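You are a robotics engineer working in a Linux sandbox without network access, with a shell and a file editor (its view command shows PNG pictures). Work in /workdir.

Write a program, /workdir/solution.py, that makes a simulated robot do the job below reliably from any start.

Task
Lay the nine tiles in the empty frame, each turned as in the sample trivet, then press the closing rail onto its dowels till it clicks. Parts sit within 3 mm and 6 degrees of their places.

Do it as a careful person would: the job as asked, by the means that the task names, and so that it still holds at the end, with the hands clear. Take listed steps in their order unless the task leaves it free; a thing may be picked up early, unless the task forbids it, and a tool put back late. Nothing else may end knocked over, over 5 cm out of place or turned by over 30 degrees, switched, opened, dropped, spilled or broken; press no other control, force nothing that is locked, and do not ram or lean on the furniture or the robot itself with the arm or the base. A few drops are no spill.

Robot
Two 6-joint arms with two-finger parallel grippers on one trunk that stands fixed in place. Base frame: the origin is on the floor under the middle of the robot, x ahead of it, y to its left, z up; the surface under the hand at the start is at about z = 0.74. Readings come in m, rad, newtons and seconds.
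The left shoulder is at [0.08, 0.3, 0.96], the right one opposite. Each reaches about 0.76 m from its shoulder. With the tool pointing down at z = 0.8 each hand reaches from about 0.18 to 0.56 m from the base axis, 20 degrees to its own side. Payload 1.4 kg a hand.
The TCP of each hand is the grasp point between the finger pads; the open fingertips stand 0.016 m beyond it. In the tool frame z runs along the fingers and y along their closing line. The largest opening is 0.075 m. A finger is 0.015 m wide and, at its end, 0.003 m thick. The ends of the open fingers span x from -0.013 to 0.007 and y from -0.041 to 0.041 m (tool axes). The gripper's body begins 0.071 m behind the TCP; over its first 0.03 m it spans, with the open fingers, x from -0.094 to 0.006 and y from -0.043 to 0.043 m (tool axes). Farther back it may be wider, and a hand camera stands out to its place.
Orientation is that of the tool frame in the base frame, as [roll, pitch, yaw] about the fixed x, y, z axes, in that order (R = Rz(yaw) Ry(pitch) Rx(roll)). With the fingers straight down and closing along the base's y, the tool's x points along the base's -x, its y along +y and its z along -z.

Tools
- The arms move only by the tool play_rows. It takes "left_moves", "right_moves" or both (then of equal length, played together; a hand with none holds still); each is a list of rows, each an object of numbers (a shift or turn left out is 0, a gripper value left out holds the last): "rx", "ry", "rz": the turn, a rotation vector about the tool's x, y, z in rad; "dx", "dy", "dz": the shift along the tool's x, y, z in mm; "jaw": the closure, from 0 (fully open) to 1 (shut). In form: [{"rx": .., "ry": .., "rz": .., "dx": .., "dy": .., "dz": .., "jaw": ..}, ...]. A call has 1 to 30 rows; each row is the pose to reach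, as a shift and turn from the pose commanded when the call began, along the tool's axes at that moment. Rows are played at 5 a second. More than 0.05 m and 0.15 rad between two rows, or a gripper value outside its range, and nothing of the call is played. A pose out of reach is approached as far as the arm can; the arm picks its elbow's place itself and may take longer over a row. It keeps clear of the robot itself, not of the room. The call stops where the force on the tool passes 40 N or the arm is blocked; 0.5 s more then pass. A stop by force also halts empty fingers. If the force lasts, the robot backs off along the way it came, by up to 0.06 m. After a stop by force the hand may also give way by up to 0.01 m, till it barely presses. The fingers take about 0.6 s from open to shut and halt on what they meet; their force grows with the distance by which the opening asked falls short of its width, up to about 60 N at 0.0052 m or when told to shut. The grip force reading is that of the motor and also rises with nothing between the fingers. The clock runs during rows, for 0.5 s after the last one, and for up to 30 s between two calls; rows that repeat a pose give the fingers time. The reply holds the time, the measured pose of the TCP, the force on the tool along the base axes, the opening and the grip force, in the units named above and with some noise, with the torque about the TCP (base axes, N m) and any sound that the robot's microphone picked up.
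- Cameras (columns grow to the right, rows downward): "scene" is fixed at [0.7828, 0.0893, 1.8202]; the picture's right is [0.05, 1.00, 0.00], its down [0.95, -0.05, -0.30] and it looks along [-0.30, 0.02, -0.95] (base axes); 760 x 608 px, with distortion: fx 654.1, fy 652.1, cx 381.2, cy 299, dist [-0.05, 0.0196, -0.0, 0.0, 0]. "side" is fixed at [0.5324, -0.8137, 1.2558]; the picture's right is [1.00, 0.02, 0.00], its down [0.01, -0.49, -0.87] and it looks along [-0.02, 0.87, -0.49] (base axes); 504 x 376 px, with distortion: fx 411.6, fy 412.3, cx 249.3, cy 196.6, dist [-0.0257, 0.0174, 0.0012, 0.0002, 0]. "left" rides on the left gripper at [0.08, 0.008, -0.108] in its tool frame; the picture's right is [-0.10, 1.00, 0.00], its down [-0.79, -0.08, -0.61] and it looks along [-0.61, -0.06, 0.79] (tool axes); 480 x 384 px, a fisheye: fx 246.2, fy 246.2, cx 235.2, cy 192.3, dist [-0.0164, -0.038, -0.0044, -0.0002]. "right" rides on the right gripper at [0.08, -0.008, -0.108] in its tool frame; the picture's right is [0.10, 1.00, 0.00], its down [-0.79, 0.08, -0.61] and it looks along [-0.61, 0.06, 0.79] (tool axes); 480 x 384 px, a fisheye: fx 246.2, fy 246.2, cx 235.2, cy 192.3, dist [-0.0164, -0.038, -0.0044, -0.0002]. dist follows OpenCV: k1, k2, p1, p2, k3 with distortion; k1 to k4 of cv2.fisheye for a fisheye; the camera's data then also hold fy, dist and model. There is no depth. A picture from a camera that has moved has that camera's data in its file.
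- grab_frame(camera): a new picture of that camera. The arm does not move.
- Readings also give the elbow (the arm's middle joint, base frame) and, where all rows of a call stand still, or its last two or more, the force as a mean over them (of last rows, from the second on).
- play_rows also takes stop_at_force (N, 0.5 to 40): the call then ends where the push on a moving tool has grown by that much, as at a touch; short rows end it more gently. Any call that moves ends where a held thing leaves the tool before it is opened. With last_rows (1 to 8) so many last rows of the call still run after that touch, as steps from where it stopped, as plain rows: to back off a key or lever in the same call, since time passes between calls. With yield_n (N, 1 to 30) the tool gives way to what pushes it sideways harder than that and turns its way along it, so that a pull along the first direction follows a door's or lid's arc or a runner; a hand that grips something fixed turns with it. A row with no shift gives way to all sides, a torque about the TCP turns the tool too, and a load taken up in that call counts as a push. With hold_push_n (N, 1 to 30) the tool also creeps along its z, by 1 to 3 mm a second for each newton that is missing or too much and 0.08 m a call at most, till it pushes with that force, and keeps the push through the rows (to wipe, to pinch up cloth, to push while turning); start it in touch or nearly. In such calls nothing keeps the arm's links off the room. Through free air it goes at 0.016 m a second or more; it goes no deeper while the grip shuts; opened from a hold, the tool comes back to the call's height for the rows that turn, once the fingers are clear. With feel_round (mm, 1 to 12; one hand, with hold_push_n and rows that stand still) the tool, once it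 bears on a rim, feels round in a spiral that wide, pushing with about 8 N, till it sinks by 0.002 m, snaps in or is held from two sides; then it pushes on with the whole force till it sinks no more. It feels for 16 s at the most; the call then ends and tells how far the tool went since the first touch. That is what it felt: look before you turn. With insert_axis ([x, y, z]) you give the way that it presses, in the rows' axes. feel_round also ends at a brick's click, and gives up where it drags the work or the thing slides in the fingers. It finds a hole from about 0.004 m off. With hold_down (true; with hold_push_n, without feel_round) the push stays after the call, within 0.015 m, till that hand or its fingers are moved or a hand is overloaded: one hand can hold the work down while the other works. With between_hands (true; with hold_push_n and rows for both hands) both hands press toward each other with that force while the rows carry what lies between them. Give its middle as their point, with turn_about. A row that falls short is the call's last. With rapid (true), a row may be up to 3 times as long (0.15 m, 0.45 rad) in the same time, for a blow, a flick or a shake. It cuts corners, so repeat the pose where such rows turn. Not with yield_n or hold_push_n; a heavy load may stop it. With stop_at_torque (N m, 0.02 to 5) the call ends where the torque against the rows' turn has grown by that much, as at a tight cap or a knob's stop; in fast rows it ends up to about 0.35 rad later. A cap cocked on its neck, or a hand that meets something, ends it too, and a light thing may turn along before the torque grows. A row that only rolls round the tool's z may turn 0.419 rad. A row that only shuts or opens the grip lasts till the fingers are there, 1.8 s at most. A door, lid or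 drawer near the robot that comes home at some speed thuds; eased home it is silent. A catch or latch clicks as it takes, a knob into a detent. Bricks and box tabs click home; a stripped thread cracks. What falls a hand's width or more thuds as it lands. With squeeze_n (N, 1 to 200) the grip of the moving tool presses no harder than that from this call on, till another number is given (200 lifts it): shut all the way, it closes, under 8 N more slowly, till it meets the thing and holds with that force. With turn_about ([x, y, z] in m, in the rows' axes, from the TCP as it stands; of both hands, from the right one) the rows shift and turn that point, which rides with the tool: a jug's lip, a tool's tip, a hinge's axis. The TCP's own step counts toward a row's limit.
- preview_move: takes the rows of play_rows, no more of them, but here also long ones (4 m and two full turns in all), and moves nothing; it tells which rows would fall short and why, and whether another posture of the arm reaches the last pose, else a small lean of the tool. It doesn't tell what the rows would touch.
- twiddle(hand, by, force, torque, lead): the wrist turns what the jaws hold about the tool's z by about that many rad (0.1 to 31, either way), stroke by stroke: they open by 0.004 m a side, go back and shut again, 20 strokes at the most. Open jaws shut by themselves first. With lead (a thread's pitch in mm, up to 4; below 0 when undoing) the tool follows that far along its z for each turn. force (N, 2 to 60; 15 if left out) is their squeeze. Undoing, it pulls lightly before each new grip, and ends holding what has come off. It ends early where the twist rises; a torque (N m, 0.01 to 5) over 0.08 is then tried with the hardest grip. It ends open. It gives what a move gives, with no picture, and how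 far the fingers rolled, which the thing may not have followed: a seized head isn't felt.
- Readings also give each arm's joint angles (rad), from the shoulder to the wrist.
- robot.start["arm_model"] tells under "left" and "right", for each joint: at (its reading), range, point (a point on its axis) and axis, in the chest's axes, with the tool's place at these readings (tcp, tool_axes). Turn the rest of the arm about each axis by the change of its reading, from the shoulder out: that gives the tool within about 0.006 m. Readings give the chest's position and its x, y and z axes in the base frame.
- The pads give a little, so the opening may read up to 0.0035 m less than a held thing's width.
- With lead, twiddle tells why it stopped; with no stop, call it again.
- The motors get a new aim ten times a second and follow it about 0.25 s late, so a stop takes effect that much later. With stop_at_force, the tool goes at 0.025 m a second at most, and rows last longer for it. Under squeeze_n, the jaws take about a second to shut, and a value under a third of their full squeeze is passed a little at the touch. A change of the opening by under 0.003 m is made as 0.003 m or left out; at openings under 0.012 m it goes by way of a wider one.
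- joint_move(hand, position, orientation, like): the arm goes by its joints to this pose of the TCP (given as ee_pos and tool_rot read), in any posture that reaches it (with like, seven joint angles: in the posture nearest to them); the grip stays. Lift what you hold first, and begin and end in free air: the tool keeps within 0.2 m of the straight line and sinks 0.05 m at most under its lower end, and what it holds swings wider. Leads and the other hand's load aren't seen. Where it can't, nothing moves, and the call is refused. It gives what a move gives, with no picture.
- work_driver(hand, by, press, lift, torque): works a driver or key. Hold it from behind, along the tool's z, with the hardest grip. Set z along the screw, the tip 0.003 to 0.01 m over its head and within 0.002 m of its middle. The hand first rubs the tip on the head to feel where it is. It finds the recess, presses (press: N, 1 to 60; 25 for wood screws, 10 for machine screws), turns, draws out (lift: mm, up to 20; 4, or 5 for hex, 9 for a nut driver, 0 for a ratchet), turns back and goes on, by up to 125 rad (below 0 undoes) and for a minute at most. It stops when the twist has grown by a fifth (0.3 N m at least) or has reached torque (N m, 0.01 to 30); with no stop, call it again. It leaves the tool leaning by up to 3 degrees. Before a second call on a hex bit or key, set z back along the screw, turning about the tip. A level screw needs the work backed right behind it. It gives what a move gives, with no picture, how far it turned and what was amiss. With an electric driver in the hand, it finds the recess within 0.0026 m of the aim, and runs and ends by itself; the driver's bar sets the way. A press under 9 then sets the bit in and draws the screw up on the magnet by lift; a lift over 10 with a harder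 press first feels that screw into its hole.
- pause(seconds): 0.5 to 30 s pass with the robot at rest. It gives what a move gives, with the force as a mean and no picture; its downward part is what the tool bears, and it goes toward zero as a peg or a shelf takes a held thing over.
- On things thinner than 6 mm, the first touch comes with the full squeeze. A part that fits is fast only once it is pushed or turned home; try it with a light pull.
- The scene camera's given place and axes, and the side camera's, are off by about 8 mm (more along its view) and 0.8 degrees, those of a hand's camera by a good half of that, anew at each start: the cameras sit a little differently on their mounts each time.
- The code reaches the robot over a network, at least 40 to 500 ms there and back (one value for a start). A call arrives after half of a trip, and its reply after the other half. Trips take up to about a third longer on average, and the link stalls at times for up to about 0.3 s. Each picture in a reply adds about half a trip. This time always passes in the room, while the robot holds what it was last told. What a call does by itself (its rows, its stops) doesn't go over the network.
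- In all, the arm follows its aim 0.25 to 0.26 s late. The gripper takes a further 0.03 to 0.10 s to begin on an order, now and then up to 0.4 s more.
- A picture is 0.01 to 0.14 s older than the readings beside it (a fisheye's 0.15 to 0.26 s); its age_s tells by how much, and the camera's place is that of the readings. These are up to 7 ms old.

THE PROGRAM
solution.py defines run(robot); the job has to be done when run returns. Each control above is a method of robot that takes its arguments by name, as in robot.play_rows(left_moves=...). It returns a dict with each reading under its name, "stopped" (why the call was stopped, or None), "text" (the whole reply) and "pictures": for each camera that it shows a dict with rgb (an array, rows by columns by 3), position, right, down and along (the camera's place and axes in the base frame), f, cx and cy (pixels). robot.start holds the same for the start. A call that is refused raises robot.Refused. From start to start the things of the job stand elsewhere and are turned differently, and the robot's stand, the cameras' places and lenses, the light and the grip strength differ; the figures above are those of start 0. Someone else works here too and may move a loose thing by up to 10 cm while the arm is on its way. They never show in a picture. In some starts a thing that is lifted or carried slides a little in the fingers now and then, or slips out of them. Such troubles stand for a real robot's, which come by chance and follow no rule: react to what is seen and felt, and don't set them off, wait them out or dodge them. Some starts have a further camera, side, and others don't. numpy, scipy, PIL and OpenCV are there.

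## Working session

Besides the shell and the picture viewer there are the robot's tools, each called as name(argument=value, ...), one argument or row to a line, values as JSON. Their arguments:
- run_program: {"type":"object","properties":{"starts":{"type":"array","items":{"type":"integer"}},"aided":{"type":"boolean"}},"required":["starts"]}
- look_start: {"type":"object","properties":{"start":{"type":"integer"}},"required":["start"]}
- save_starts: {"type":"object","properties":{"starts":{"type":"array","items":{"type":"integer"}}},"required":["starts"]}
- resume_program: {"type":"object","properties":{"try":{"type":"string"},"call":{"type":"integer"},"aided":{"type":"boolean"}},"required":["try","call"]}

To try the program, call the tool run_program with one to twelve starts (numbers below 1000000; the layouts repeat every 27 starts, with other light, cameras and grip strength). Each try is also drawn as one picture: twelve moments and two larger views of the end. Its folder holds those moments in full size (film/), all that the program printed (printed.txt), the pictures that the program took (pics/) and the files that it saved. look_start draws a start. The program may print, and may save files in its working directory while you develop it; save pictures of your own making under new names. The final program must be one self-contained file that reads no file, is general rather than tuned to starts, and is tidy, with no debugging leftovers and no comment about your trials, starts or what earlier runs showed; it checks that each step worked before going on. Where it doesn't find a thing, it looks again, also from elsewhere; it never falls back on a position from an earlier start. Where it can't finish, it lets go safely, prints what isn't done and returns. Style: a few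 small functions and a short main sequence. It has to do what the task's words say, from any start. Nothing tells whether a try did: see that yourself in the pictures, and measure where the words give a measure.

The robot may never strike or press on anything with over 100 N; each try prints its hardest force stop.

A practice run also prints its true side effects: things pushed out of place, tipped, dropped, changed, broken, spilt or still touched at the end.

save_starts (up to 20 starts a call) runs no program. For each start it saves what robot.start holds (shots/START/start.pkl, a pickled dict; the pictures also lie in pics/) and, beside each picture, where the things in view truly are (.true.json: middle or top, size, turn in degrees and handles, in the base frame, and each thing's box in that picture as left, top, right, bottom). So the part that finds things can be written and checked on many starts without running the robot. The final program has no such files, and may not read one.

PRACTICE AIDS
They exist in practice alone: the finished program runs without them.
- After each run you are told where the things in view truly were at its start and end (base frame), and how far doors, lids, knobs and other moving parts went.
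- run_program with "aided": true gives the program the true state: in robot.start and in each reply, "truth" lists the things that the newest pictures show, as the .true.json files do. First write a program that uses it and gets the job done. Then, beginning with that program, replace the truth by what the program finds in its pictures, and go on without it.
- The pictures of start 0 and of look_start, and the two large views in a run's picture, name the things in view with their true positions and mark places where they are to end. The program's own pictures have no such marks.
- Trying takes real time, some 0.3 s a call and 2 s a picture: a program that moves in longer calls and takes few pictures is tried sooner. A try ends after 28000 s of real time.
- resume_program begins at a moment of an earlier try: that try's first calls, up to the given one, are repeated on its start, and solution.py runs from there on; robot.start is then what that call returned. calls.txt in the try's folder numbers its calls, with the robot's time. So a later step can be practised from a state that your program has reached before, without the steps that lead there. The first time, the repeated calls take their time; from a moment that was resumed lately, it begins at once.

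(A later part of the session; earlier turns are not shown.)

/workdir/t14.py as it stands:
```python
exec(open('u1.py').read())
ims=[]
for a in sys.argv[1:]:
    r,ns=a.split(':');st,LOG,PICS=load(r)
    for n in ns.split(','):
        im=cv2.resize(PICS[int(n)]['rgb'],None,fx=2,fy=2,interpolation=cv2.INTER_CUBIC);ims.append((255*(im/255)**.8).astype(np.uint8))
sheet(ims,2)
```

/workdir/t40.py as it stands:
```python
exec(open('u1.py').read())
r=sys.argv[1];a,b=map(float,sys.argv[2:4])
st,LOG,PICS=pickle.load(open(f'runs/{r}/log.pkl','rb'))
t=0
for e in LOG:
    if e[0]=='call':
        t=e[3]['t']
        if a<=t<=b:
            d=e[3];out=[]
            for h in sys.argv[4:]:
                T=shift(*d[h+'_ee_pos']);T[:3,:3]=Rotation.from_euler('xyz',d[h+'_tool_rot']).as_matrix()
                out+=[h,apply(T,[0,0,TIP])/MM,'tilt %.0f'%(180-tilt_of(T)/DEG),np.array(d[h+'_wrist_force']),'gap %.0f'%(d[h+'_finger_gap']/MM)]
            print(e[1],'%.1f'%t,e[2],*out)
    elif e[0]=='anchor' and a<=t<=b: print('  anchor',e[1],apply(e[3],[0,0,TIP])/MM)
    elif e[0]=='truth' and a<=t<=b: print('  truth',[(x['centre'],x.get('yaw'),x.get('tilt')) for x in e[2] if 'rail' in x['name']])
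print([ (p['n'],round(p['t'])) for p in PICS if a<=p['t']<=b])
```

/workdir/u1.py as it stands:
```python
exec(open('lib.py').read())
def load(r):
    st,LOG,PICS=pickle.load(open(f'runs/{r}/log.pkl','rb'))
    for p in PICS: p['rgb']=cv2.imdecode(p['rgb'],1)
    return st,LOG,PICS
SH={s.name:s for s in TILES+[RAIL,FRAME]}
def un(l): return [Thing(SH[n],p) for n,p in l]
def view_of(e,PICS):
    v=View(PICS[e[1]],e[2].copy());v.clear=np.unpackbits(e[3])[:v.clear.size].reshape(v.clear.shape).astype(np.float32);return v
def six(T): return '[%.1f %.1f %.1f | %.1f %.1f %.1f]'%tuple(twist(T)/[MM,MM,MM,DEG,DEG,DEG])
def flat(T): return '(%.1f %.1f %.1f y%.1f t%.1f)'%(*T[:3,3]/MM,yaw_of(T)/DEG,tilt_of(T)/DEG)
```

run_program(
  starts=[0,2,3,5,8,9,12,13,15,18,20,24],
  aided=true,
)

```text
start 0: the program ran to its end; ended at 126 s after 49 calls; force stops 0; side effects: none; picture: runs/026_start0/film.png
truly, at the start (base frame, m): green tile middle [0.595, 0.2, 0.745], turned 62.0 degrees; yellow tile middle [0.4, -0.259, 0.745], turned 96.0 degrees; blue tile middle [0.496, 0.371, 0.745], turned 152.0 degrees; yellow tile middle [0.555, -0.345, 0.745], turned 155.0 degrees; blue tile middle [0.532, -0.124, 0.745], turned -177.0 degrees; yellow tile middle [0.701, 0.374, 0.745], turned 39.0 degrees; blue tile middle [0.467, 0.477, 0.745], turned 137.0 degrees; yellow tile middle [0.244, 0.308, 0.745], turned -162.0 degrees; blue tile middle [0.502, 0.237, 0.745], turned -29.0 degrees; closing rail middle [0.356, -0.124, 0.745], turned 150.0 degrees; empty trivet frame middle [0.48, 0.05, 0.75], turned -90.0 degrees
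truly, at the end (base frame, m): green tile middle [0.595, 0.2, 0.745], turned 62.0 degrees; yellow tile middle [0.4, -0.259, 0.745], turned 96.0 degrees; blue tile middle [0.496, 0.371, 0.745], turned 152.0 degrees; yellow tile middle [0.555, -0.345, 0.745], turned 155.0 degrees; blue tile middle [0.532, -0.124, 0.745], turned -177.0 degrees; yellow tile middle [0.701, 0.374, 0.745], turned 39.0 degrees; blue tile middle [0.467, 0.477, 0.745], turned 137.0 degrees; yellow tile middle [0.244, 0.308, 0.745], turned -162.0 degrees; blue tile middle [0.502, 0.237, 0.745], turned -29.0 degrees; closing rail middle [0.255, -0.008, 0.745], turned -180.0 degrees
   19 mount [-2.2  0.2  6.1] 0.66
   19     p2 frame ag 0.86 [-19.8 2.2 -1.7 | 0.1 1.1 0.2]
   24 mount [-1.9  0.   6. ] 0.74
   24     p4 frame ag 0.89 [-1.3 -2.9 -1.1 | 0.4 0.7 0.0]
   31 bias [11.1  0.8 -0.4] [-0.2  0.1 -0.1 -1.   1.1 -0.2]
   36 mount [-3.2  1.5 -2.2] 0.75
   36     p6 frame ag 0.71 [-18.1 -16.8 10.8 | -2.4 -2.1 -2.0]
   40 mount [-3.2  1.5 -2.4] 0.72
   40     p8 frame ag 0.89 [-1.3 0.3 -1.5 | -0.3 0.2 -0.1]
   47 bias [24.3 -1.7  0.5] [-0.5  0.4 -0.   2.5  1.5  0.9]
   47 TRUE start [0.356, -0.124, 0.745] 150.0 0
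   47 FOUND in view 0 (377.8 -122.9 751.0 y-30.6 t0.0)
   69     p10 rail ag 0.68 [28.1 -4.6 6.2 | -2.2 0.0 0.6]
   83 TRUE before pick [0.356, -0.125, 0.745] 150.0 0
   83 FOUND in view 0 (377.2 -124.1 751.0 y-30.5 t0.0)
   83 PICK right (377.2 -124.1 751.0 y-30.5 t0.0) [-0.0 0.0 10.0 | 0.0 180.0 0.0]
   98     p12 rail ag 0.75 [-2.0 -2.6 -1.4 | -0.3 2.0 0.6]
  100     p13 rail ag 0.76 [-0.7 -0.0 0.1 | 0.6 0.2 0.1]
  103    gap asked 41.0 got 42.0 F 0.1
  110     p14 rail ag 0.72 [6.0 0.1 -0.2 | 0.4 -0.1 -0.0]
  110    grip (-6.0 -0.2 -5.8 y164.7 t179.6) gap 16.2 F 29.5
  126 TRUE end [0.255, -0.008, 0.745] -180.0 0
  126 FOUND in view 0 (276.3 -7.3 751.0 y-0.1 t0.0)

start 2: the program ran to its end; ended at 133 s after 48 calls; force stops 0; side effects: none; picture: runs/026_start2/film.png
truly, at the start (base frame, m): green tile middle [0.644, 0.102, 0.745], turned -78.0 degrees; yellow tile middle [0.568, -0.455, 0.745], turned -162.0 degrees; blue tile middle [0.423, 0.252, 0.745], turned 108.0 degrees; yellow tile middle [0.509, -0.211, 0.745], turned 170.0 degrees; blue tile middle [0.494, -0.35, 0.745], turned -109.0 degrees; yellow tile middle [0.425, 0.377, 0.745], turned 157.0 degrees; blue tile middle [0.252, 0.069, 0.745], turned -157.0 degrees; yellow tile middle [0.381, 0.135, 0.745], turned -58.0 degrees; blue tile middle [0.515, 0.295, 0.745], turned -61.0 degrees; closing rail middle [0.255, -0.209, 0.745], turned 134.0 degrees; empty trivet frame middle [0.48, -0.05, 0.75], turned -90.0 degrees
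truly, at the end (base frame, m): green tile middle [0.644, 0.102, 0.745], turned -78.0 degrees; yellow tile middle [0.568, -0.455, 0.745], turned -162.0 degrees; blue tile middle [0.423, 0.252, 0.745], turned 108.0 degrees; yellow tile middle [0.509, -0.211, 0.745], turned 170.0 degrees; blue tile middle [0.494, -0.35, 0.745], turned -109.0 degrees; yellow tile middle [0.425, 0.377, 0.745], turned 157.0 degrees; blue tile middle [0.252, 0.069, 0.745], turned -157.0 degrees; yellow tile middle [0.381, 0.135, 0.745], turned -58.0 degrees; blue tile middle [0.515, 0.295, 0.745], turned -61.0 degrees; closing rail middle [0.263, -0.084, 0.745], turned -179.0 degrees
   19 mount [ 6.1 -0.5 -2.2] 0.71
   19     p2 frame ag 0.91 [1.1 -0.2 -6.5 | 0.1 2.2 0.8]
   24 mount [ 5.9 -0.7 -1.7] 0.81
   24     p4 frame ag 0.95 [-0.8 -3.1 -1.0 | 0.0 0.4 0.1]
   31 bias [-12.7   2.3  -0.5] [ 0.2 -0.2  0.  -1.5  1.6  0.4]
   37 mount [ 2.1  0.9 -1.5] 0.77
   37     p6 frame ag 0.93 [2.0 -16.4 10.2 | -3.5 -0.3 0.8]
   42 mount [ 2.6  1.1 -2. ] 0.71
   42     p8 frame ag 0.88 [-0.5 2.7 -1.0 | -0.3 0.5 -0.1]
   50 bias [ 2.3 -1.   0.1] [ 0.1  0.2  0.2  1.8  2.1 -1.5]
   50 TRUE start [0.255, -0.209, 0.745] 134.0 0
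   50 FOUND in view 0 (250.3 -209.3 751.0 y-46.1 t0.0)
   73     p10 rail ag 0.78 [-0.4 0.1 3.8 | 0.0 3.5 0.4]
   87 TRUE before pick [0.255, -0.209, 0.745] 134.0 0
   87 FOUND in view 0 (250.3 -209.9 751.0 y-45.9 t0.0)
   87 PICK right (250.3 -209.9 751.0 y-45.9 t0.0) [-0.0 0.0 10.0 | 0.0 180.0 0.0]
  103     p12 rail ag 0.87 [0.9 -0.7 -0.9 | 0.7 1.1 -0.2]
  105     p13 rail ag 0.89 [-2.3 0.8 -1.4 | 0.1 -0.5 0.0]
  109    gap asked 41.0 got 40.6 F 0.0
  117     p14 rail ag 0.72 [-1.6 -0.3 -1.1 | -0.5 -1.8 0.1]
  117    grip (1.4 0.3 -4.9 y-30.4 t178.1) gap 16.1 F 30.6
  132 TRUE end [0.263, -0.084, 0.745] -179.0 0
  132 FOUND in view 0 (268.8 -83.7 751.0 y0.3 t0.0)

start 3: the program ran to its end; ended at 111 s after 47 calls; force stops 0; side effects: none; picture: runs/026_start3/film.png
truly, at the start (base frame, m): green tile middle [0.348, 0.351, 0.745], turned -50.0 degrees; yellow tile middle [0.315, -0.195, 0.745], turned 127.0 degrees; blue tile middle [0.43, 0.101, 0.745], turned -22.0 degrees; yellow tile middle [0.446, -0.414, 0.745], turned 113.0 degrees; blue tile middle [0.667, -0.271, 0.745], turned -74.0 degrees; yellow tile middle [0.262, -0.054, 0.745], turned 92.0 degrees; blue tile middle [0.447, 0.304, 0.745], turned -157.0 degrees; yellow tile middle [0.31, 0.064, 0.745], turned -68.0 degrees; blue tile middle [0.519, 0.146, 0.745], turned 52.0 degrees; closing rail middle [0.465, -0.21, 0.745], turned 156.0 degrees; empty trivet frame middle [0.48, -0.05, 0.75], turned -90.0 degrees
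truly, at the end (base frame, m): green tile middle [0.348, 0.351, 0.745], turned -50.0 degrees; yellow tile middle [0.315, -0.195, 0.745], turned 127.0 degrees; blue tile middle [0.43, 0.101, 0.745], turned -22.0 degrees; yellow tile middle [0.446, -0.414, 0.745], turned 113.0 degrees; blue tile middle [0.667, -0.271, 0.745], turned -74.0 degrees; yellow tile middle [0.262, -0.054, 0.745], turned 92.0 degrees; blue tile middle [0.447, 0.304, 0.745], turned -157.0 degrees; yellow tile middle [0.31, 0.064, 0.745], turned -68.0 degrees; blue tile middle [0.519, 0.146, 0.745], turned 52.0 degrees; closing rail middle [0.461, -0.259, 0.745], turned -180.0 degrees
   15 mount [ 2.1 -0.7  3.5] 0.79
   15     p2 frame ag 0.32 NOT FOUND
   15     p2 frame ag 0.91 [21.5 15.6 12.9 | 3.3 -1.6 -0.4]
   19 mount [ 1.6 -0.8  3.5] 0.75
   19     p4 frame ag 0.94 [-0.6 -1.5 -0.6 | 0.2 0.4 -0.0]
   25 bias [-9.8  0.4  0. ] [ 0.2  0.2  0.4  2.4  1.7 -0.9]
   32 mount [-2.8 -3.9 -0.2] 0.78
   32     p6 frame ag 0.76 [19.0 -9.4 8.9 | -2.6 -0.4 0.5]
   36 mount [-2.4 -4.4 -0.3] 0.64
   36     p8 frame ag 0.85 [1.4 2.9 -2.6 | -0.2 0.2 0.2]
   42 bias [-12.1  -2.8  -0.2] [ 0.4 -0.   0.3  1.8  1.3 -0.8]
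   42 TRUE start [0.465, -0.21, 0.745] 156.0 0
   42 FOUND in view 0 (446.3 -210.5 751.0 y-24.6 t0.0)
   61     p10 rail ag 0.73 [-0.6 -1.1 1.5 | 0.0 0.5 0.7]
   72 TRUE before pick [0.465, -0.212, 0.745] 155.0 0
   72 FOUND in view 0 (445.5 -212.6 751.0 y-24.8 t0.0)
   72 PICK right (445.5 -212.6 751.0 y-24.8 t0.0) [-0.0 0.0 10.0 | 0.0 180.0 0.0]
   84     p12 rail ag 0.83 [0.5 -0.7 -1.6 | 0.7 1.9 -0.5]
   86     p13 rail ag 0.86 [-1.0 -1.0 -0.6 | -0.4 -0.3 -0.0]
   89    gap asked 41.0 got 42.1 F 0.1
   98     p14 rail ag 0.74 [-0.9 -0.0 -1.8 | 0.0 -1.4 0.0]
   98    grip (0.8 0.0 -4.2 y0.5 t178.6) gap 16.2 F 29.0
  111 TRUE end [0.461, -0.259, 0.745] -180.0 0
  111 FOUND in view 0 (441.9 -259.3 751.0 y0.3 t0.0)

start 5: the program ran to its end; ended at 115 s after 45 calls; force stops 0; side effects: none; picture: runs/026_start5/film.png
truly, at the start (base frame, m): green tile middle [0.427, 0.053, 0.745], turned -33.0 degrees; yellow tile middle [0.681, -0.244, 0.745], turned -164.0 degrees; blue tile middle [0.547, 0.166, 0.745], turned -4.0 degrees; yellow tile middle [0.694, -0.359, 0.745], turned 162.0 degrees; blue tile middle [0.564, -0.387, 0.745], turned 56.0 degrees; yellow tile middle [0.399, 0.305, 0.745], turned -172.0 degrees; blue tile middle [0.577, 0.292, 0.745], turned -7.0 degrees; yellow tile middle [0.319, 0.098, 0.745], turned -147.0 degrees; blue tile middle [0.586, 0.09, 0.745], turned -119.0 degrees; closing rail middle [0.379, -0.378, 0.745], turned 73.0 degrees; empty trivet frame middle [0.53, -0.1, 0.75], turned -90.0 degrees
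truly, at the end (base frame, m): green tile middle [0.427, 0.053, 0.745], turned -33.0 degrees; yellow tile middle [0.681, -0.244, 0.745], turned -164.0 degrees; blue tile middle [0.547, 0.166, 0.745], turned -4.0 degrees; yellow tile middle [0.694, -0.359, 0.745], turned 162.0 degrees; blue tile middle [0.564, -0.387, 0.745], turned 56.0 degrees; yellow tile middle [0.399, 0.305, 0.745], turned -172.0 degrees; blue tile middle [0.577, 0.292, 0.745], turned -7.0 degrees; yellow tile middle [0.319, 0.098, 0.745], turned -147.0 degrees; blue tile middle [0.586, 0.09, 0.745], turned -119.0 degrees; closing rail middle [0.309, -0.07, 0.745], turned -1.0 degrees
   16 mount [1.8 2.5 0.5] 0.65
   16     p2 frame ag 0.89 [26.1 -21.6 -14.0 | -0.4 3.1 -4.2]
   19 mount [1.5 2.  0.7] 0.74
   19     p4 frame ag 0.94 [-0.1 -3.6 0.5 | -0.1 0.4 -0.1]
   25 bias [-36.5   2.2   0. ] [ 0.9 -0.5  0.  -2.6 -0.5 -3. ]
   32 mount [-9.9  1.   6.4] 0.79
   32     p6 frame ag 0.75 [29.6 -9.4 -1.1 | -0.9 1.5 1.0]
   36 mount [-9.9  0.7  6.6] 0.71
   36     p8 frame ag 0.85 [3.0 4.1 -2.0 | 0.8 -0.3 0.1]
   43 bias [-30.4   8.5  -1. ] [ 0.5 -0.2  0.2 -0.3  0.9 -1. ]
   43 TRUE start [0.379, -0.378, 0.745] 73.0 0
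   43 FOUND in view 0 (355.6 -364.8 751.0 y73.6 t0.0)
   61     p10 rail ag 0.69 [0.2 0.9 1.4 | -0.3 0.3 0.7]
   73 TRUE before pick [0.377, -0.377, 0.745] 73.0 0
   73 FOUND in view 0 (353.6 -364.0 751.0 y73.5 t0.0)
   73 PICK right (353.6 -364.0 751.0 y73.5 t0.0) [-0.0 0.0 10.0 | 0.0 180.0 0.0]
   85     p12 rail ag 0.73 [-0.5 0.7 -2.9 | 0.3 0.1 0.3]
   87     p13 rail ag 0.73 [-2.6 -0.5 0.5 | -0.3 0.2 -0.2]
   91    gap asked 41.0 got 40.7 F 0.0
   96     p14 rail ag 0.68 [0.9 -0.1 0.3 | 0.3 -0.9 -0.0]
   96    grip (-1.0 0.0 -6.2 y31.2 t179.1) gap 16.3 F 26.8
  115 TRUE end [0.309, -0.07, 0.745] -1.0 0
  115 FOUND in view 0 (282.1 -60.6 751.0 y-0.2 t0.0)

start 8: the program ran to its end; ended at 121 s after 45 calls; force stops 0; side effects: none; picture: runs/026_start8/film.png
truly, at the start (base frame, m): green tile middle [0.692, 0.211, 0.745], turned 176.0 degrees; yellow tile middle [0.606, -0.186, 0.745], turned 106.0 degrees; blue tile middle [0.451, 0.433, 0.745], turned 89.0 degrees; yellow tile middle [0.498, -0.337, 0.745], turned 11.0 degrees; blue tile middle [0.495, -0.158, 0.745], turned 146.0 degrees; yellow tile middle [0.249, 0.18, 0.745], turned -43.0 degrees; blue tile middle [0.51, 0.143, 0.745], turned 8.0 degrees; yellow tile middle [0.372, 0.177, 0.745], turned 108.0 degrees; blue tile middle [0.33, 0.325, 0.745], turned 48.0 degrees; closing rail middle [0.308, -0.23, 0.745], turned 144.0 degrees; empty trivet frame middle [0.48, 0.0, 0.75], turned -90.0 degrees
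truly, at the end (base frame, m): green tile middle [0.692, 0.211, 0.745], turned 176.0 degrees; yellow tile middle [0.606, -0.186, 0.745], turned 106.0 degrees; blue tile middle [0.451, 0.433, 0.745], turned 89.0 degrees; yellow tile middle [0.498, -0.337, 0.745], turned 11.0 degrees; blue tile middle [0.495, -0.158, 0.745], turned 146.0 degrees; yellow tile middle [0.249, 0.18, 0.745], turned -43.0 degrees; blue tile middle [0.51, 0.143, 0.745], turned 8.0 degrees; yellow tile middle [0.372, 0.177, 0.745], turned 108.0 degrees; blue tile middle [0.33, 0.325, 0.745], turned 48.0 degrees; closing rail middle [0.356, -0.226, 0.745], turned 180.0 degrees
   17 mount [-1.6  2.  -2.9] 0.67
   17     p2 frame ag 0.92 [15.6 -4.8 -9.3 | 1.1 3.3 0.0]
   22 mount [-1.8  1.3 -2.4] 0.75
   22     p4 frame ag 0.92 [-1.4 -4.1 -1.4 | -0.0 0.9 -0.2]
   29 bias [-28.3   7.4  -0.1] [ 0.8 -0.3  0.1 -1.6  3.  -0.5]
   35 mount [-1.2  1.9  1.4] 0.70
   35     p6 frame ag 0.94 [19.4 0.8 -6.1 | -2.1 3.2 4.9]
   40 mount [-1.5  1.7  0.9] 0.69
   40     p8 frame ag 0.95 [2.5 3.8 -1.3 | -0.1 -0.1 0.1]
   47 bias [-23.6   3.5  -0.5] [ 0.8 -0.4  0.1 -1.2  1.7 -4.6]
   47 TRUE start [0.308, -0.23, 0.745] 144.0 0
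   47 FOUND in view 0 (287.6 -226.9 751.0 y-36.1 t0.0)
   67     p10 rail ag 0.79 [-1.2 1.0 4.4 | 0.2 1.8 0.3]
   79 TRUE before pick [0.307, -0.232, 0.745] 144.0 0
   79 FOUND in view 0 (286.3 -228.5 751.0 y-36.0 t0.0)
   79 PICK right (286.3 -228.5 751.0 y-36.0 t0.0) [-0.0 0.0 10.0 | 0.0 180.0 0.0]
   92     p12 rail ag 0.87 [0.2 -0.1 -2.3 | -0.2 1.9 -0.2]
   95     p13 rail ag 0.87 [-1.4 -0.1 -1.4 | -0.2 -0.8 -0.1]
   98    gap asked 41.0 got 41.9 F 0.0
  106     p14 rail ag 0.72 [5.4 0.2 -2.7 | 0.6 -0.1 -0.2]
  106    grip (-5.4 -0.2 -3.3 y162.4 t179.4) gap 16.2 F 25.6
  121 TRUE end [0.356, -0.226, 0.745] 180.0 0
  121 FOUND in view 0 (335.9 -222.7 751.0 y0.1 t0.0)

start 9: the program ran to its end; ended at 115 s after 44 calls; force stops 0; side effects: none; picture: runs/026_start9/film.png
truly, at the start (base frame, m): green tile middle [0.632, 0.068, 0.745], turned -138.0 degrees; yellow tile middle [0.607, -0.202, 0.745], turned -124.0 degrees; blue tile middle [0.522, 0.132, 0.745], turned -91.0 degrees; yellow tile middle [0.55, -0.397, 0.745], turned 130.0 degrees; blue tile middle [0.552, -0.308, 0.745], turned -83.0 degrees; yellow tile middle [0.614, 0.17, 0.745], turned 71.0 degrees; blue tile middle [0.41, 0.364, 0.745], turned -111.0 degrees; yellow tile middle [0.445, 0.123, 0.745], turned -170.0 degrees; blue tile middle [0.227, 0.104, 0.745], turned 95.0 degrees; closing rail middle [0.36, -0.2, 0.745], turned 163.0 degrees; empty trivet frame middle [0.48, -0.05, 0.75], turned -90.0 degrees
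truly, at the end (base frame, m): green tile middle [0.632, 0.068, 0.745], turned -138.0 degrees; yellow tile middle [0.607, -0.202, 0.745], turned -124.0 degrees; blue tile middle [0.522, 0.132, 0.745], turned -91.0 degrees; yellow tile middle [0.55, -0.397, 0.745], turned 130.0 degrees; blue tile middle [0.552, -0.308, 0.745], turned -83.0 degrees; yellow tile middle [0.614, 0.17, 0.745], turned 71.0 degrees; blue tile middle [0.41, 0.364, 0.745], turned -111.0 degrees; yellow tile middle [0.445, 0.123, 0.745], turned -170.0 degrees; blue tile middle [0.227, 0.104, 0.745], turned 95.0 degrees; closing rail middle [0.256, -0.04, 0.745], turned 179.0 degrees
   18 mount [3.4 5.  0.6] 0.76
   18     p2 frame ag 0.91 [-3.9 30.1 -0.1 | 0.3 0.5 1.6]
   22 mount [3.2 5.4 0.4] 0.77
   22     p4 frame ag 0.96 [-1.0 0.1 -0.4 | 0.7 0.4 0.1]
   28 bias [ -1.5 -19.7  -0.3] [-0.4 -0.1  0.1 -0.1  1.4  0.8]
   34 mount [-12.4  -0.9   4.6] 0.71
   34     p6 frame ag 0.92 [0.9 22.8 -1.6 | -0.2 1.2 0.3]
   39 mount [-12.6  -0.2   5.1] 0.73
   39     p8 frame ag 0.89 [1.7 3.9 -2.2 | 0.5 0.1 0.1]
   46 bias [ -4.2 -19.9  -0.4] [ 0.5  0.  -0.1 -0.7  0.6 -0.2]
   46 TRUE start [0.36, -0.2, 0.745] 163.0 0
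   46 FOUND in view 0 (365.0 -225.8 751.0 y-15.7 t0.0)
   66     p10 rail ag 0.83 [-3.2 -0.0 1.6 | -0.2 2.4 -0.0]
   76 TRUE before pick [0.36, -0.202, 0.745] 163.0 0
   76 FOUND in view 0 (364.3 -227.7 751.0 y-15.8 t0.0)
   76 PICK right (364.3 -227.7 751.0 y-15.8 t0.0) [-0.0 0.0 10.0 | 0.0 180.0 0.0]
   89     p12 rail ag 0.92 [-0.1 0.2 -0.5 | 0.4 0.5 0.2]
   91     p13 rail ag 0.87 [-1.2 -0.1 -1.2 | -0.3 -0.5 -0.1]
   94    gap asked 41.0 got 41.3 F 0.0
  100     p14 rail ag 0.66 [-0.1 0.1 0.2 | -0.5 -1.5 0.1]
  100    grip (-0.0 -0.1 -6.2 y-37.3 t178.4) gap 16.1 F 31.5
  114 TRUE end [0.256, -0.04, 0.745] 179.0 0
  114 FOUND in view 0 (268.8 -67.8 751.0 y0.5 t0.0)

start 12: the program ran to its end; ended at 128 s after 50 calls; force stops 0; side effects: none; picture: runs/026_start12/film.png
truly, at the start (base frame, m): green tile middle [0.431, 0.248, 0.745], turned 21.0 degrees; yellow tile middle [0.396, -0.2, 0.745], turned -72.0 degrees; blue tile middle [0.342, -0.08, 0.745], turned 155.0 degrees; yellow tile middle [0.36, -0.371, 0.745], turned 8.0 degrees; blue tile middle [0.512, -0.349, 0.745], turned -50.0 degrees; yellow tile middle [0.534, 0.313, 0.745], turned 23.0 degrees; blue tile middle [0.676, 0.146, 0.745], turned -85.0 degrees; yellow tile middle [0.501, 0.14, 0.745], turned 152.0 degrees; blue tile middle [0.388, 0.123, 0.745], turned 63.0 degrees; closing rail middle [0.381, -0.277, 0.745], turned 176.0 degrees; empty trivet frame middle [0.53, -0.05, 0.75], turned -90.0 degrees
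truly, at the end (base frame, m): green tile middle [0.431, 0.248, 0.745], turned 21.0 degrees; yellow tile middle [0.396, -0.2, 0.745], turned -72.0 degrees; blue tile middle [0.342, -0.08, 0.745], turned 155.0 degrees; yellow tile middle [0.36, -0.371, 0.745], turned 8.0 degrees; blue tile middle [0.512, -0.349, 0.745], turned -50.0 degrees; yellow tile middle [0.534, 0.313, 0.745], turned 23.0 degrees; blue tile middle [0.676, 0.146, 0.745], turned -85.0 degrees; yellow tile middle [0.501, 0.14, 0.745], turned 152.0 degrees; blue tile middle [0.388, 0.123, 0.745], turned 63.0 degrees; closing rail middle [0.316, -0.003, 0.745], turned 179.0 degrees
   18 mount [ 5.4 -2.9 -3.6] 0.61
   18     p2 frame ag 0.90 [1.4 7.0 5.0 | -1.9 -2.4 -0.5]
   22 mount [ 5.3 -2.5 -3.7] 0.74
   22     p4 frame ag 0.96 [-1.0 -1.7 0.0 | 0.2 0.3 0.0]
   28 bias [  8.9 -11.6  -0.1] [-0.4  0.2  0.1  0.8 -2.4  0.3]
   35 mount [-5.7  1.3  3. ] 0.55
   39 mount [-5.8  0.9  2.5] 0.58
   44 mount [-5.5  1.8  2.2] 0.60
   44     p8 frame ag 0.92 [-2.3 18.1 -14.1 | 1.7 3.5 3.3]
   48 mount [-5.1  0.9  2.2] 0.58
   48     p10 frame ag 0.92 [3.3 -1.3 1.8 | -0.7 -1.0 -0.2]
   56 bias [-8.3  1.4 -1.1] [ 0.4 -0.1 -0.1 -2.8 -0.2 -2.8]
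   56 TRUE start [0.381, -0.277, 0.745] 176.0 0
   56 FOUND in view 0 (391.6 -280.6 751.0 y-2.8 t0.0)
   75     p12 rail ag 0.92 [-2.9 -2.0 0.4 | -0.1 2.9 0.6]
   86 TRUE before pick [0.381, -0.283, 0.745] 176.0 0
   86 FOUND in view 0 (391.8 -286.2 751.0 y-3.3 t0.0)
   86 PICK right (391.8 -286.2 751.0 y-3.3 t0.0) [-0.0 0.0 10.0 | 0.0 180.0 0.0]
   97     p14 rail ag 0.95 [0.4 -0.4 -0.1 | 0.4 0.6 0.1]
   99     p15 rail ag 0.87 [-1.6 -1.0 -1.2 | 0.0 -0.5 -0.3]
  103    gap asked 41.0 got 41.6 F 0.1
  109     p16 rail ag 0.75 [1.0 -0.2 0.0 | 0.3 -1.8 0.4]
  109    grip (-1.2 0.2 -6.0 y21.4 t178.2) gap 16.1 F 29.7
  127 TRUE end [0.316, -0.003, 0.745] 179.0 0
  127 FOUND in view 0 (321.5 -8.9 751.0 y0.3 t0.0)

start 13: the program ran to its end; ended at 117 s after 47 calls; force stops 0; side effects: none; picture: runs/026_start13/film.png
truly, at the start (base frame, m): green tile middle [0.523, 0.106, 0.745], turned 33.0 degrees; yellow tile middle [0.548, -0.222, 0.745], turned 162.0 degrees; blue tile middle [0.646, 0.215, 0.745], turned 150.0 degrees; yellow tile middle [0.325, -0.204, 0.745], turned 39.0 degrees; blue tile middle [0.604, -0.332, 0.745], turned -21.0 degrees; yellow tile middle [0.391, 0.113, 0.745], turned -15.0 degrees; blue tile middle [0.336, -0.104, 0.745], turned -170.0 degrees; yellow tile middle [0.417, 0.264, 0.745], turned -95.0 degrees; blue tile middle [0.549, 0.349, 0.745], turned 77.0 degrees; closing rail middle [0.308, -0.361, 0.745], turned 49.0 degrees; empty trivet frame middle [0.48, -0.05, 0.75], turned -90.0 degrees
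truly, at the end (base frame, m): green tile middle [0.523, 0.106, 0.745], turned 33.0 degrees; yellow tile middle [0.548, -0.222, 0.745], turned 162.0 degrees; blue tile middle [0.646, 0.215, 0.745], turned 150.0 degrees; yellow tile middle [0.325, -0.204, 0.745], turned 39.0 degrees; blue tile middle [0.604, -0.332, 0.745], turned -21.0 degrees; yellow tile middle [0.391, 0.113, 0.745], turned -15.0 degrees; blue tile middle [0.336, -0.104, 0.745], turned -170.0 degrees; yellow tile middle [0.417, 0.264, 0.745], turned -95.0 degrees; blue tile middle [0.549, 0.349, 0.745], turned 77.0 degrees; closing rail middle [0.395, -0.321, 0.745], turned 0.0 degrees
   19 mount [-2.8  1.9 -1.9] 0.71
   19     p2 frame ag 0.93 [6.0 1.0 2.2 | -1.1 -1.2 0.1]
   23 mount [-2.3  1.9 -1.4] 0.77
   23     p4 frame ag 0.91 [-0.1 -2.5 -0.5 | -0.1 0.2 -0.1]
   29 bias [-1.2 -3.4 -0.1] [-0.1  0.   0.1  0.2 -1.2  0.6]
   36 mount [-5.4 -0.   3.1] 0.70
   36     p6 frame ag 0.86 [-2.3 10.9 -15.4 | 3.5 3.4 -2.3]
   40 mount [-5.8  0.4  4.4] 0.74
   40     p8 frame ag 0.86 [1.2 2.6 -1.8 | 0.2 -0.0 0.0]
   47 bias [-18.8   2.4  -1.1] [ 0.2 -0.4 -0.1 -3.5  0.6  2.3]
   47 TRUE start [0.308, -0.361, 0.745] 49.0 0
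   47 FOUND in view 0 (307.8 -355.6 751.0 y48.9 t0.0)
   65     p10 rail ag 0.66 [-3.1 -1.7 4.6 | -0.2 2.8 0.5]
   75 TRUE before pick [0.307, -0.36, 0.745] 49.0 0
   75 FOUND in view 0 (306.1 -354.7 751.0 y48.8 t0.0)
   75 PICK right (306.1 -354.7 751.0 y48.8 t0.0) [-0.0 0.0 10.0 | 0.0 180.0 0.0]
   87     p12 rail ag 0.70 [1.0 0.5 -2.6 | -0.7 1.6 0.2]
   89     p13 rail ag 0.75 [-2.2 -0.3 -0.9 | -0.3 -0.3 0.1]
   93    gap asked 41.0 got 42.0 F 0.1
  102     p14 rail ag 0.63 [3.9 -0.0 -4.2 | 0.4 0.5 0.0]
  102    grip (-3.9 0.0 -1.9 y-88.3 t179.4) gap 16.0 F 31.1
  117 TRUE end [0.395, -0.321, 0.745] 0.0 0
  117 FOUND in view 0 (395.1 -316.5 751.0 y0.6 t0.0)

start 15: the program ran to its end; ended at 193 s after 68 calls; force stops 0; side effects: none; picture: runs/026_start15/film.png
truly, at the start (base frame, m): green tile middle [0.313, -0.024, 0.745], turned -145.0 degrees; yellow tile middle [0.392, -0.086, 0.745], turned 85.0 degrees; blue tile middle [0.489, 0.226, 0.745], turned 132.0 degrees; yellow tile middle [0.306, -0.24, 0.745], turned -149.0 degrees; blue tile middle [0.45, -0.267, 0.745], turned -10.0 degrees; yellow tile middle [0.578, 0.21, 0.745], turned -94.0 degrees; blue tile middle [0.705, 0.307, 0.745], turned -176.0 degrees; yellow tile middle [0.38, 0.237, 0.745], turned -55.0 degrees; blue tile middle [0.584, 0.387, 0.745], turned 11.0 degrees; closing rail middle [0.568, -0.138, 0.745], turned 18.0 degrees
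truly, at the end (base frame, m): green tile middle [0.313, -0.024, 0.745], turned -145.0 degrees; yellow tile middle [0.392, -0.086, 0.745], turned 85.0 degrees; blue tile middle [0.489, 0.226, 0.745], turned 132.0 degrees; yellow tile middle [0.306, -0.24, 0.745], turned -149.0 degrees; blue tile middle [0.45, -0.267, 0.745], turned -10.0 degrees; yellow tile middle [0.578, 0.21, 0.745], turned -94.0 degrees; blue tile middle [0.705, 0.307, 0.745], turned -176.0 degrees; yellow tile middle [0.38, 0.237, 0.745], turned -55.0 degrees; blue tile middle [0.584, 0.387, 0.745], turned 11.0 degrees; closing rail middle [0.267, 0.123, 0.745], turned 90.0 degrees
   18 mount [ 1.9  2.1 -4. ] 0.79
   18     p2 frame ag 0.92 [8.6 16.6 12.4 | 2.5 -1.6 0.7]
   24 mount [ 2.   1.8 -3.7] 0.79
   24     p4 frame ag 0.94 [-0.2 -3.6 -0.9 | 0.1 0.6 -0.0]
   32 bias [-1.6  0.1 -0.2] [-0.1  0.3  0.3  2.   1.   0.2]
   38 mount [-0.7 -0.2  6.1] 0.67
   38     p6 frame ag 0.98 [7.9 6.3 -10.4 | 2.9 1.7 -1.7]
   44 mount [-0.7 -0.1  6.8] 0.74
   44     p8 frame ag 0.97 [0.4 4.0 -0.7 | 0.3 0.1 0.1]
   52 bias [-18.5   2.5  -0.2] [ 0.  -0.4 -0.  -2.1 -0.7  2.1]
   52 TRUE start [0.568, -0.138, 0.745] 18.0 0
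   52 FOUND in view 0 (561.5 -139.4 751.0 y18.4 t0.0)
   72     p10 rail ag 0.96 [-2.4 1.8 4.3 | -0.1 -2.6 -0.1]
   90 TRUE before pick [0.568, -0.138, 0.745] 18.0 0
   90 FOUND in view 0 (561.5 -139.3 751.0 y18.4 t0.0)
   90 PICK right (561.5 -139.3 751.0 y18.4 t0.0) [-65.0 0.0 9.0 | 0.0 180.0 0.0]
  105     p12 rail ag 0.85 [-0.4 1.3 -5.9 | 0.1 3.0 0.3]
  108     p13 rail ag 0.82 [-0.7 -1.5 2.6 | -0.1 -2.1 -0.2]
  112    gap asked 41.0 got 41.8 F 0.0
  121    TEXT 40 ['stopped in row 6 (right hand): the held thing left the tool; the commanded pose is now the measured one']
  121 FAILED the right arm stopped: stopped in row 6 (right hand): the held thing left the tool; the commanded pose is now the measured one
  134 TRUE before pick [0.563, -0.141, 0.745] 19.0 0
  134 FOUND in view 0 (555.6 -142.1 751.0 y19.1 t0.0)
  134 PICK right (555.6 -142.1 751.0 y19.1 t0.0) [-65.0 0.0 9.0 | 0.0 180.0 0.0]
  148     p15 rail ag 0.92 [-0.7 0.7 -1.9 | 0.2 2.4 0.0]
  151     p16 rail ag 0.81 [-1.1 0.8 2.7 | 0.1 -2.9 -0.3]
  155    gap asked 41.0 got 40.8 F 0.0
  170     p17 rail ag 0.88 [0.3 -0.7 0.1 | -0.2 -0.6 -0.5]
  170    grip (-65.4 0.2 -6.5 y-42.2 t179.4) gap 16.1 F 28.2
  191 TRUE end [0.267, 0.123, 0.745] 90.0 0
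  191 FOUND in view 0 (259.3 122.3 751.0 y-90.1 t0.0)

start 18: the program ran to its end; ended at 126 s after 51 calls; force stops 0; side effects: none; picture: runs/026_start18/film.png
truly, at the start (base frame, m): green tile middle [0.323, 0.393, 0.745], turned -48.0 degrees; yellow tile middle [0.613, -0.143, 0.745], turned -21.0 degrees; blue tile middle [0.463, 0.219, 0.745], turned 152.0 degrees; yellow tile middle [0.5, -0.292, 0.745], turned 155.0 degrees; blue tile middle [0.327, -0.105, 0.745], turned -162.0 degrees; yellow tile middle [0.66, 0.218, 0.745], turned -53.0 degrees; blue tile middle [0.634, 0.316, 0.745], turned 80.0 degrees; yellow tile middle [0.296, 0.269, 0.745], turned -127.0 degrees; blue tile middle [0.521, 0.306, 0.745], turned 139.0 degrees; closing rail middle [0.427, -0.204, 0.745], turned -88.0 degrees; empty trivet frame middle [0.48, 0.05, 0.75], turned -90.0 degrees
truly, at the end (base frame, m): green tile middle [0.323, 0.393, 0.745], turned -48.0 degrees; yellow tile middle [0.613, -0.143, 0.745], turned -21.0 degrees; blue tile middle [0.463, 0.219, 0.745], turned 152.0 degrees; yellow tile middle [0.5, -0.292, 0.745], turned 155.0 degrees; blue tile middle [0.327, -0.105, 0.745], turned -162.0 degrees; yellow tile middle [0.66, 0.218, 0.745], turned -53.0 degrees; blue tile middle [0.634, 0.316, 0.745], turned 80.0 degrees; yellow tile middle [0.296, 0.269, 0.745], turned -127.0 degrees; blue tile middle [0.521, 0.306, 0.745], turned 139.0 degrees; closing rail middle [0.262, 0.024, 0.745], turned 180.0 degrees
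   16 mount [-0.8  5.8 -0.1] 0.80
   16     p2 frame ag 0.88 [4.5 11.8 7.4 | 2.6 -0.0 -1.6]
   20 mount [-1.5  5.8  0.3] 0.75
   20     p4 frame ag 0.91 [0.0 -3.1 -0.3 | 0.5 0.4 0.0]
   27 bias [-0.3 -0.5 -0.2] [ 0.2  0.2  0.2  1.1  1.5 -1.9]
   33 mount [-5.9 -2.2 13. ] 0.81
   33     p6 frame ag 0.97 [10.0 -11.0 16.2 | -2.3 -2.9 1.5]
   37 mount [-6.4 -2.7 13.1] 0.72
   37     p8 frame ag 0.95 [0.8 2.0 -1.7 | -0.2 0.2 0.2]
   43 bias [ 6.9  1.2 -0.5] [-0.   0.4  0.3  2.6 -0.1 -1.5]
   43 TRUE start [0.427, -0.204, 0.745] -88.0 0
   43 FOUND in view 0 (424.7 -209.0 751.0 y92.4 t0.0)
   63     p10 rail ag 0.73 [5.5 2.6 7.9 | -0.1 1.6 -0.3]
   76 TRUE before pick [0.427, -0.204, 0.745] -88.0 0
   76 FOUND in view 0 (424.1 -208.9 751.0 y92.4 t0.0)
   76 PICK right (424.1 -208.9 751.0 y92.4 t0.0) [-0.0 0.0 10.0 | 0.0 180.0 0.0]
   90     p12 rail ag 0.92 [1.3 0.1 -4.4 | 0.5 3.4 0.4]
   92     p13 rail ag 0.77 [-1.5 1.3 -1.6 | 0.1 0.0 -0.0]
   95    gap asked 41.0 got 41.6 F 0.1
  105     p14 rail ag 0.60 [-2.5 -0.1 -4.1 | 0.6 -2.0 -0.1]
  105    grip (2.4 0.0 -1.9 y34.0 t177.9) gap 16.0 F 27.8
  126 TRUE end [0.262, 0.024, 0.745] 180.0 0
  126 FOUND in view 0 (268.7 21.7 751.0 y1.1 t0.0)

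start 20: the program ran to its end; ended at 150 s after 60 calls; force stops 0; side effects: none; picture: runs/026_start20/film.png
truly, at the start (base frame, m): green tile middle [0.632, 0.172, 0.745], turned -121.0 degrees; yellow tile middle [0.3, -0.038, 0.745], turned 23.0 degrees; blue tile middle [0.54, 0.3, 0.745], turned -135.0 degrees; yellow tile middle [0.333, -0.137, 0.745], turned 141.0 degrees; blue tile middle [0.436, -0.149, 0.745], turned 137.0 degrees; yellow tile middle [0.326, 0.196, 0.745], turned 73.0 degrees; blue tile middle [0.552, 0.401, 0.745], turned -159.0 degrees; yellow tile middle [0.394, 0.297, 0.745], turned 89.0 degrees; blue tile middle [0.407, 0.204, 0.745], turned -108.0 degrees; closing rail middle [0.569, -0.193, 0.745], turned -89.0 degrees; empty trivet frame middle [0.48, 0.05, 0.75], turned -90.0 degrees
truly, at the end (base frame, m): green tile middle [0.632, 0.172, 0.745], turned -121.0 degrees; yellow tile middle [0.3, -0.038, 0.745], turned 23.0 degrees; blue tile middle [0.54, 0.3, 0.745], turned -135.0 degrees; yellow tile middle [0.333, -0.137, 0.745], turned 141.0 degrees; blue tile middle [0.436, -0.149, 0.745], turned 137.0 degrees; yellow tile middle [0.326, 0.196, 0.745], turned 73.0 degrees; blue tile middle [0.552, 0.401, 0.745], turned -159.0 degrees; yellow tile middle [0.394, 0.297, 0.745], turned 89.0 degrees; blue tile middle [0.407, 0.204, 0.745], turned -108.0 degrees; closing rail middle [0.4, -0.263, 0.745], turned 178.0 degrees
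   20 mount [-1.8  2.3  4.4] 0.64
   20     p2 frame ag 0.91 [4.8 13.0 -8.0 | -0.9 2.1 1.5]
   24 mount [-1.9  2.   5.3] 0.71
   24     p4 frame ag 0.94 [-0.8 -3.4 -0.4 | 0.4 0.6 -0.1]
   31 bias [-17.6 -11.4  -0.5] [ 0.1 -0.3  0.1 -1.6  1.6  1.1]
   37 mount [ 1.   0.8 -2. ] 0.67
   37     p6 frame ag 0.98 [16.6 1.4 12.4 | -2.0 -2.7 1.0]
   41 mount [ 1.3  1.1 -2.1] 0.67
   41     p8 frame ag 0.97 [1.5 4.5 -1.9 | 0.2 0.2 0.1]
   48 bias [ -0.4 -10.    0.5] [ 0.2  0.2  0.2  2.7 -0.4 -0.8]
   48 TRUE start [0.569, -0.193, 0.745] -89.0 0
   48 FOUND in view 0 (565.6 -205.3 751.0 y92.3 t0.0)
   65     p10 rail ag 0.83 [-1.8 5.2 9.4 | -0.2 -2.8 -0.2]
   66     p11 rail ag 0.91 [0.5 0.8 -0.8 | -1.7 -0.6 0.4]
   80 TRUE after planned drag [0.566, -0.193, 0.745] -90.0 0
   80 FOUND in view 0 (562.2 -205.0 751.0 y91.3 t0.0)
   91     p13 rail ag 0.79 [0.6 3.2 0.8 | -0.4 -1.5 0.6]
  105 TRUE before pick [0.564, -0.193, 0.745] -90.0 0
  105 FOUND in view 0 (559.9 -205.1 751.0 y91.3 t0.0)
  105 PICK right (559.9 -205.1 751.0 y91.3 t0.0) [-35.0 0.0 9.0 | 0.0 180.0 0.0]
  117     p15 rail ag 0.87 [-1.2 0.6 -2.5 | 0.7 7.3 0.9]
  119     p16 rail ag 0.71 [3.5 -1.4 -1.2 | 1.2 -0.5 -0.1]
  123    gap asked 41.0 got 42.2 F 0.0
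  134     p17 rail ag 0.71 [0.1 0.0 -1.4 | -0.4 -0.4 -0.2]
  134    grip (-35.1 -0.1 -5.4 y-88.0 t179.4) gap 16.3 F 29.1
  150 TRUE end [0.4, -0.263, 0.745] 178.0 0
  150 FOUND in view 0 (396.6 -279.0 751.0 y-0.5 t0.0)

start 24: the program ran to its end; ended at 133 s after 48 calls; force stops 0; side effects: none; picture: runs/026_start24/film.png
truly, at the start (base frame, m): green tile middle [0.517, 0.118, 0.745], turned -66.0 degrees; yellow tile middle [0.399, -0.314, 0.745], turned 166.0 degrees; blue tile middle [0.449, 0.273, 0.745], turned -43.0 degrees; yellow tile middle [0.66, -0.241, 0.745], turned -1.0 degrees; blue tile middle [0.611, -0.334, 0.745], turned 107.0 degrees; yellow tile middle [0.646, 0.175, 0.745], turned 108.0 degrees; blue tile middle [0.332, 0.13, 0.745], turned 1.0 degrees; yellow tile middle [0.548, 0.235, 0.745], turned -141.0 degrees; blue tile middle [0.436, 0.14, 0.745], turned -14.0 degrees; closing rail middle [0.498, -0.209, 0.745], turned -23.0 degrees; empty trivet frame middle [0.48, -0.05, 0.75], turned -90.0 degrees
truly, at the end (base frame, m): green tile middle [0.517, 0.118, 0.745], turned -66.0 degrees; yellow tile middle [0.399, -0.314, 0.745], turned 166.0 degrees; blue tile middle [0.449, 0.273, 0.745], turned -43.0 degrees; yellow tile middle [0.66, -0.241, 0.745], turned -1.0 degrees; blue tile middle [0.611, -0.334, 0.745], turned 107.0 degrees; yellow tile middle [0.646, 0.175, 0.745], turned 108.0 degrees; blue tile middle [0.332, 0.13, 0.745], turned 1.0 degrees; yellow tile middle [0.548, 0.235, 0.745], turned -141.0 degrees; blue tile middle [0.436, 0.14, 0.745], turned -14.0 degrees; closing rail middle [0.264, -0.011, 0.745], turned -1.0 degrees
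   17 mount [-9.  -1.8  5.1] 0.76
   17     p2 frame ag 0.91 [7.2 12.4 17.3 | 3.9 -3.1 -1.6]
   22 mount [-8.8 -1.7  5.6] 0.79
   22     p4 frame ag 0.92 [-0.6 -2.3 -0.8 | 0.5 0.5 -0.3]
   30 bias [11.3  4.1  0.5] [ 0.1  0.4  0.2  3.4  1.1 -2.1]
   36 mount [-1.2 -3.   5.2] 0.78
   36     p6 frame ag 0.71 [5.0 -19.9 13.2 | -4.3 -0.6 0.9]
   42 mount [-1.2 -3.   5.5] 0.68
   42     p8 frame ag 0.86 [0.9 3.8 -1.3 | 0.4 0.1 0.0]
   50 bias [ 1.  -0.1 -0. ] [-0.   0.3  0.3  2.2  1.9 -1.8]
   50 TRUE start [0.498, -0.209, 0.745] -23.0 0
   50 FOUND in view 0 (499.1 -201.4 751.0 y-22.0 t0.0)
   70     p10 rail ag 0.93 [1.2 -6.0 0.3 | 0.1 0.4 0.2]
   84 TRUE before pick [0.497, -0.212, 0.745] -24.0 0
   84 FOUND in view 0 (498.2 -204.4 751.0 y-22.2 t0.0)
   84 PICK right (498.2 -204.4 751.0 y-22.2 t0.0) [-0.0 0.0 10.0 | 0.0 180.0 0.0]
   98     p12 rail ag 0.88 [0.5 -0.8 -0.7 | 0.7 1.6 -0.1]
  100     p13 rail ag 0.89 [-1.2 -0.1 0.3 | -0.1 -0.2 0.2]
  104    gap asked 41.0 got 41.9 F 0.1
  114     p14 rail ag 0.81 [-2.7 0.0 -0.8 | 0.6 -1.7 -0.3]
  114    grip (2.6 -0.1 -5.3 y36.2 t178.2) gap 16.1 F 31.3
  132 TRUE end [0.264, -0.011, 0.745] -1.0 0
  132 FOUND in view 0 (260.9 -14.6 751.0 y4.0 t0.0)
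```

```bash
cd /workdir; python3 t40.py 026_start20 55 80 right; python3 t14.py 026_start20:10,11
```

```text
21 56.9 play_rows right [ 244.4 -423.4  953.8] tilt 3 [-0.5 -0.1 -0.7] gap 1
22 63.8 play_rows right [ 600.1 -230.1  777.7] tilt 23 [2.1 0.8 0.6] gap 1
23 64.7 play_rows right [ 599.8 -229.8  777.4] tilt 23 [0.  0.  1.6] gap 1
  truth [([0.569, -0.193, 0.745], -89.0, 0)]
  anchor right [ 593.  -239.4  775. ]
25 66.4 play_rows right [ 592.9 -230.4  764.2] tilt 24 [ 5.   1.4 -1.4] gap 1
  truth [([0.569, -0.193, 0.745], -89.0, 0)]
  anchor right [ 587.1 -240.6  762.2]
27 67.9 play_rows right [ 592.8 -230.1  759.5] tilt 25 [ 2.   0.6 -0.1] gap 1
28 70.5 play_rows right [ 565.9 -219.8  748.3] tilt 26 [ 4.4  0.6 -1.8] gap 1
29 72.4 play_rows right [ 563.1 -221.2  790.5] tilt 26 [-0.8  0.6 -2.4] gap 1
30 79.1 play_rows right [ 236.1 -424.2  956.5] tilt 3 [-2.   1.2 -0.5] gap 1
[(10, 65), (11, 66)]
```

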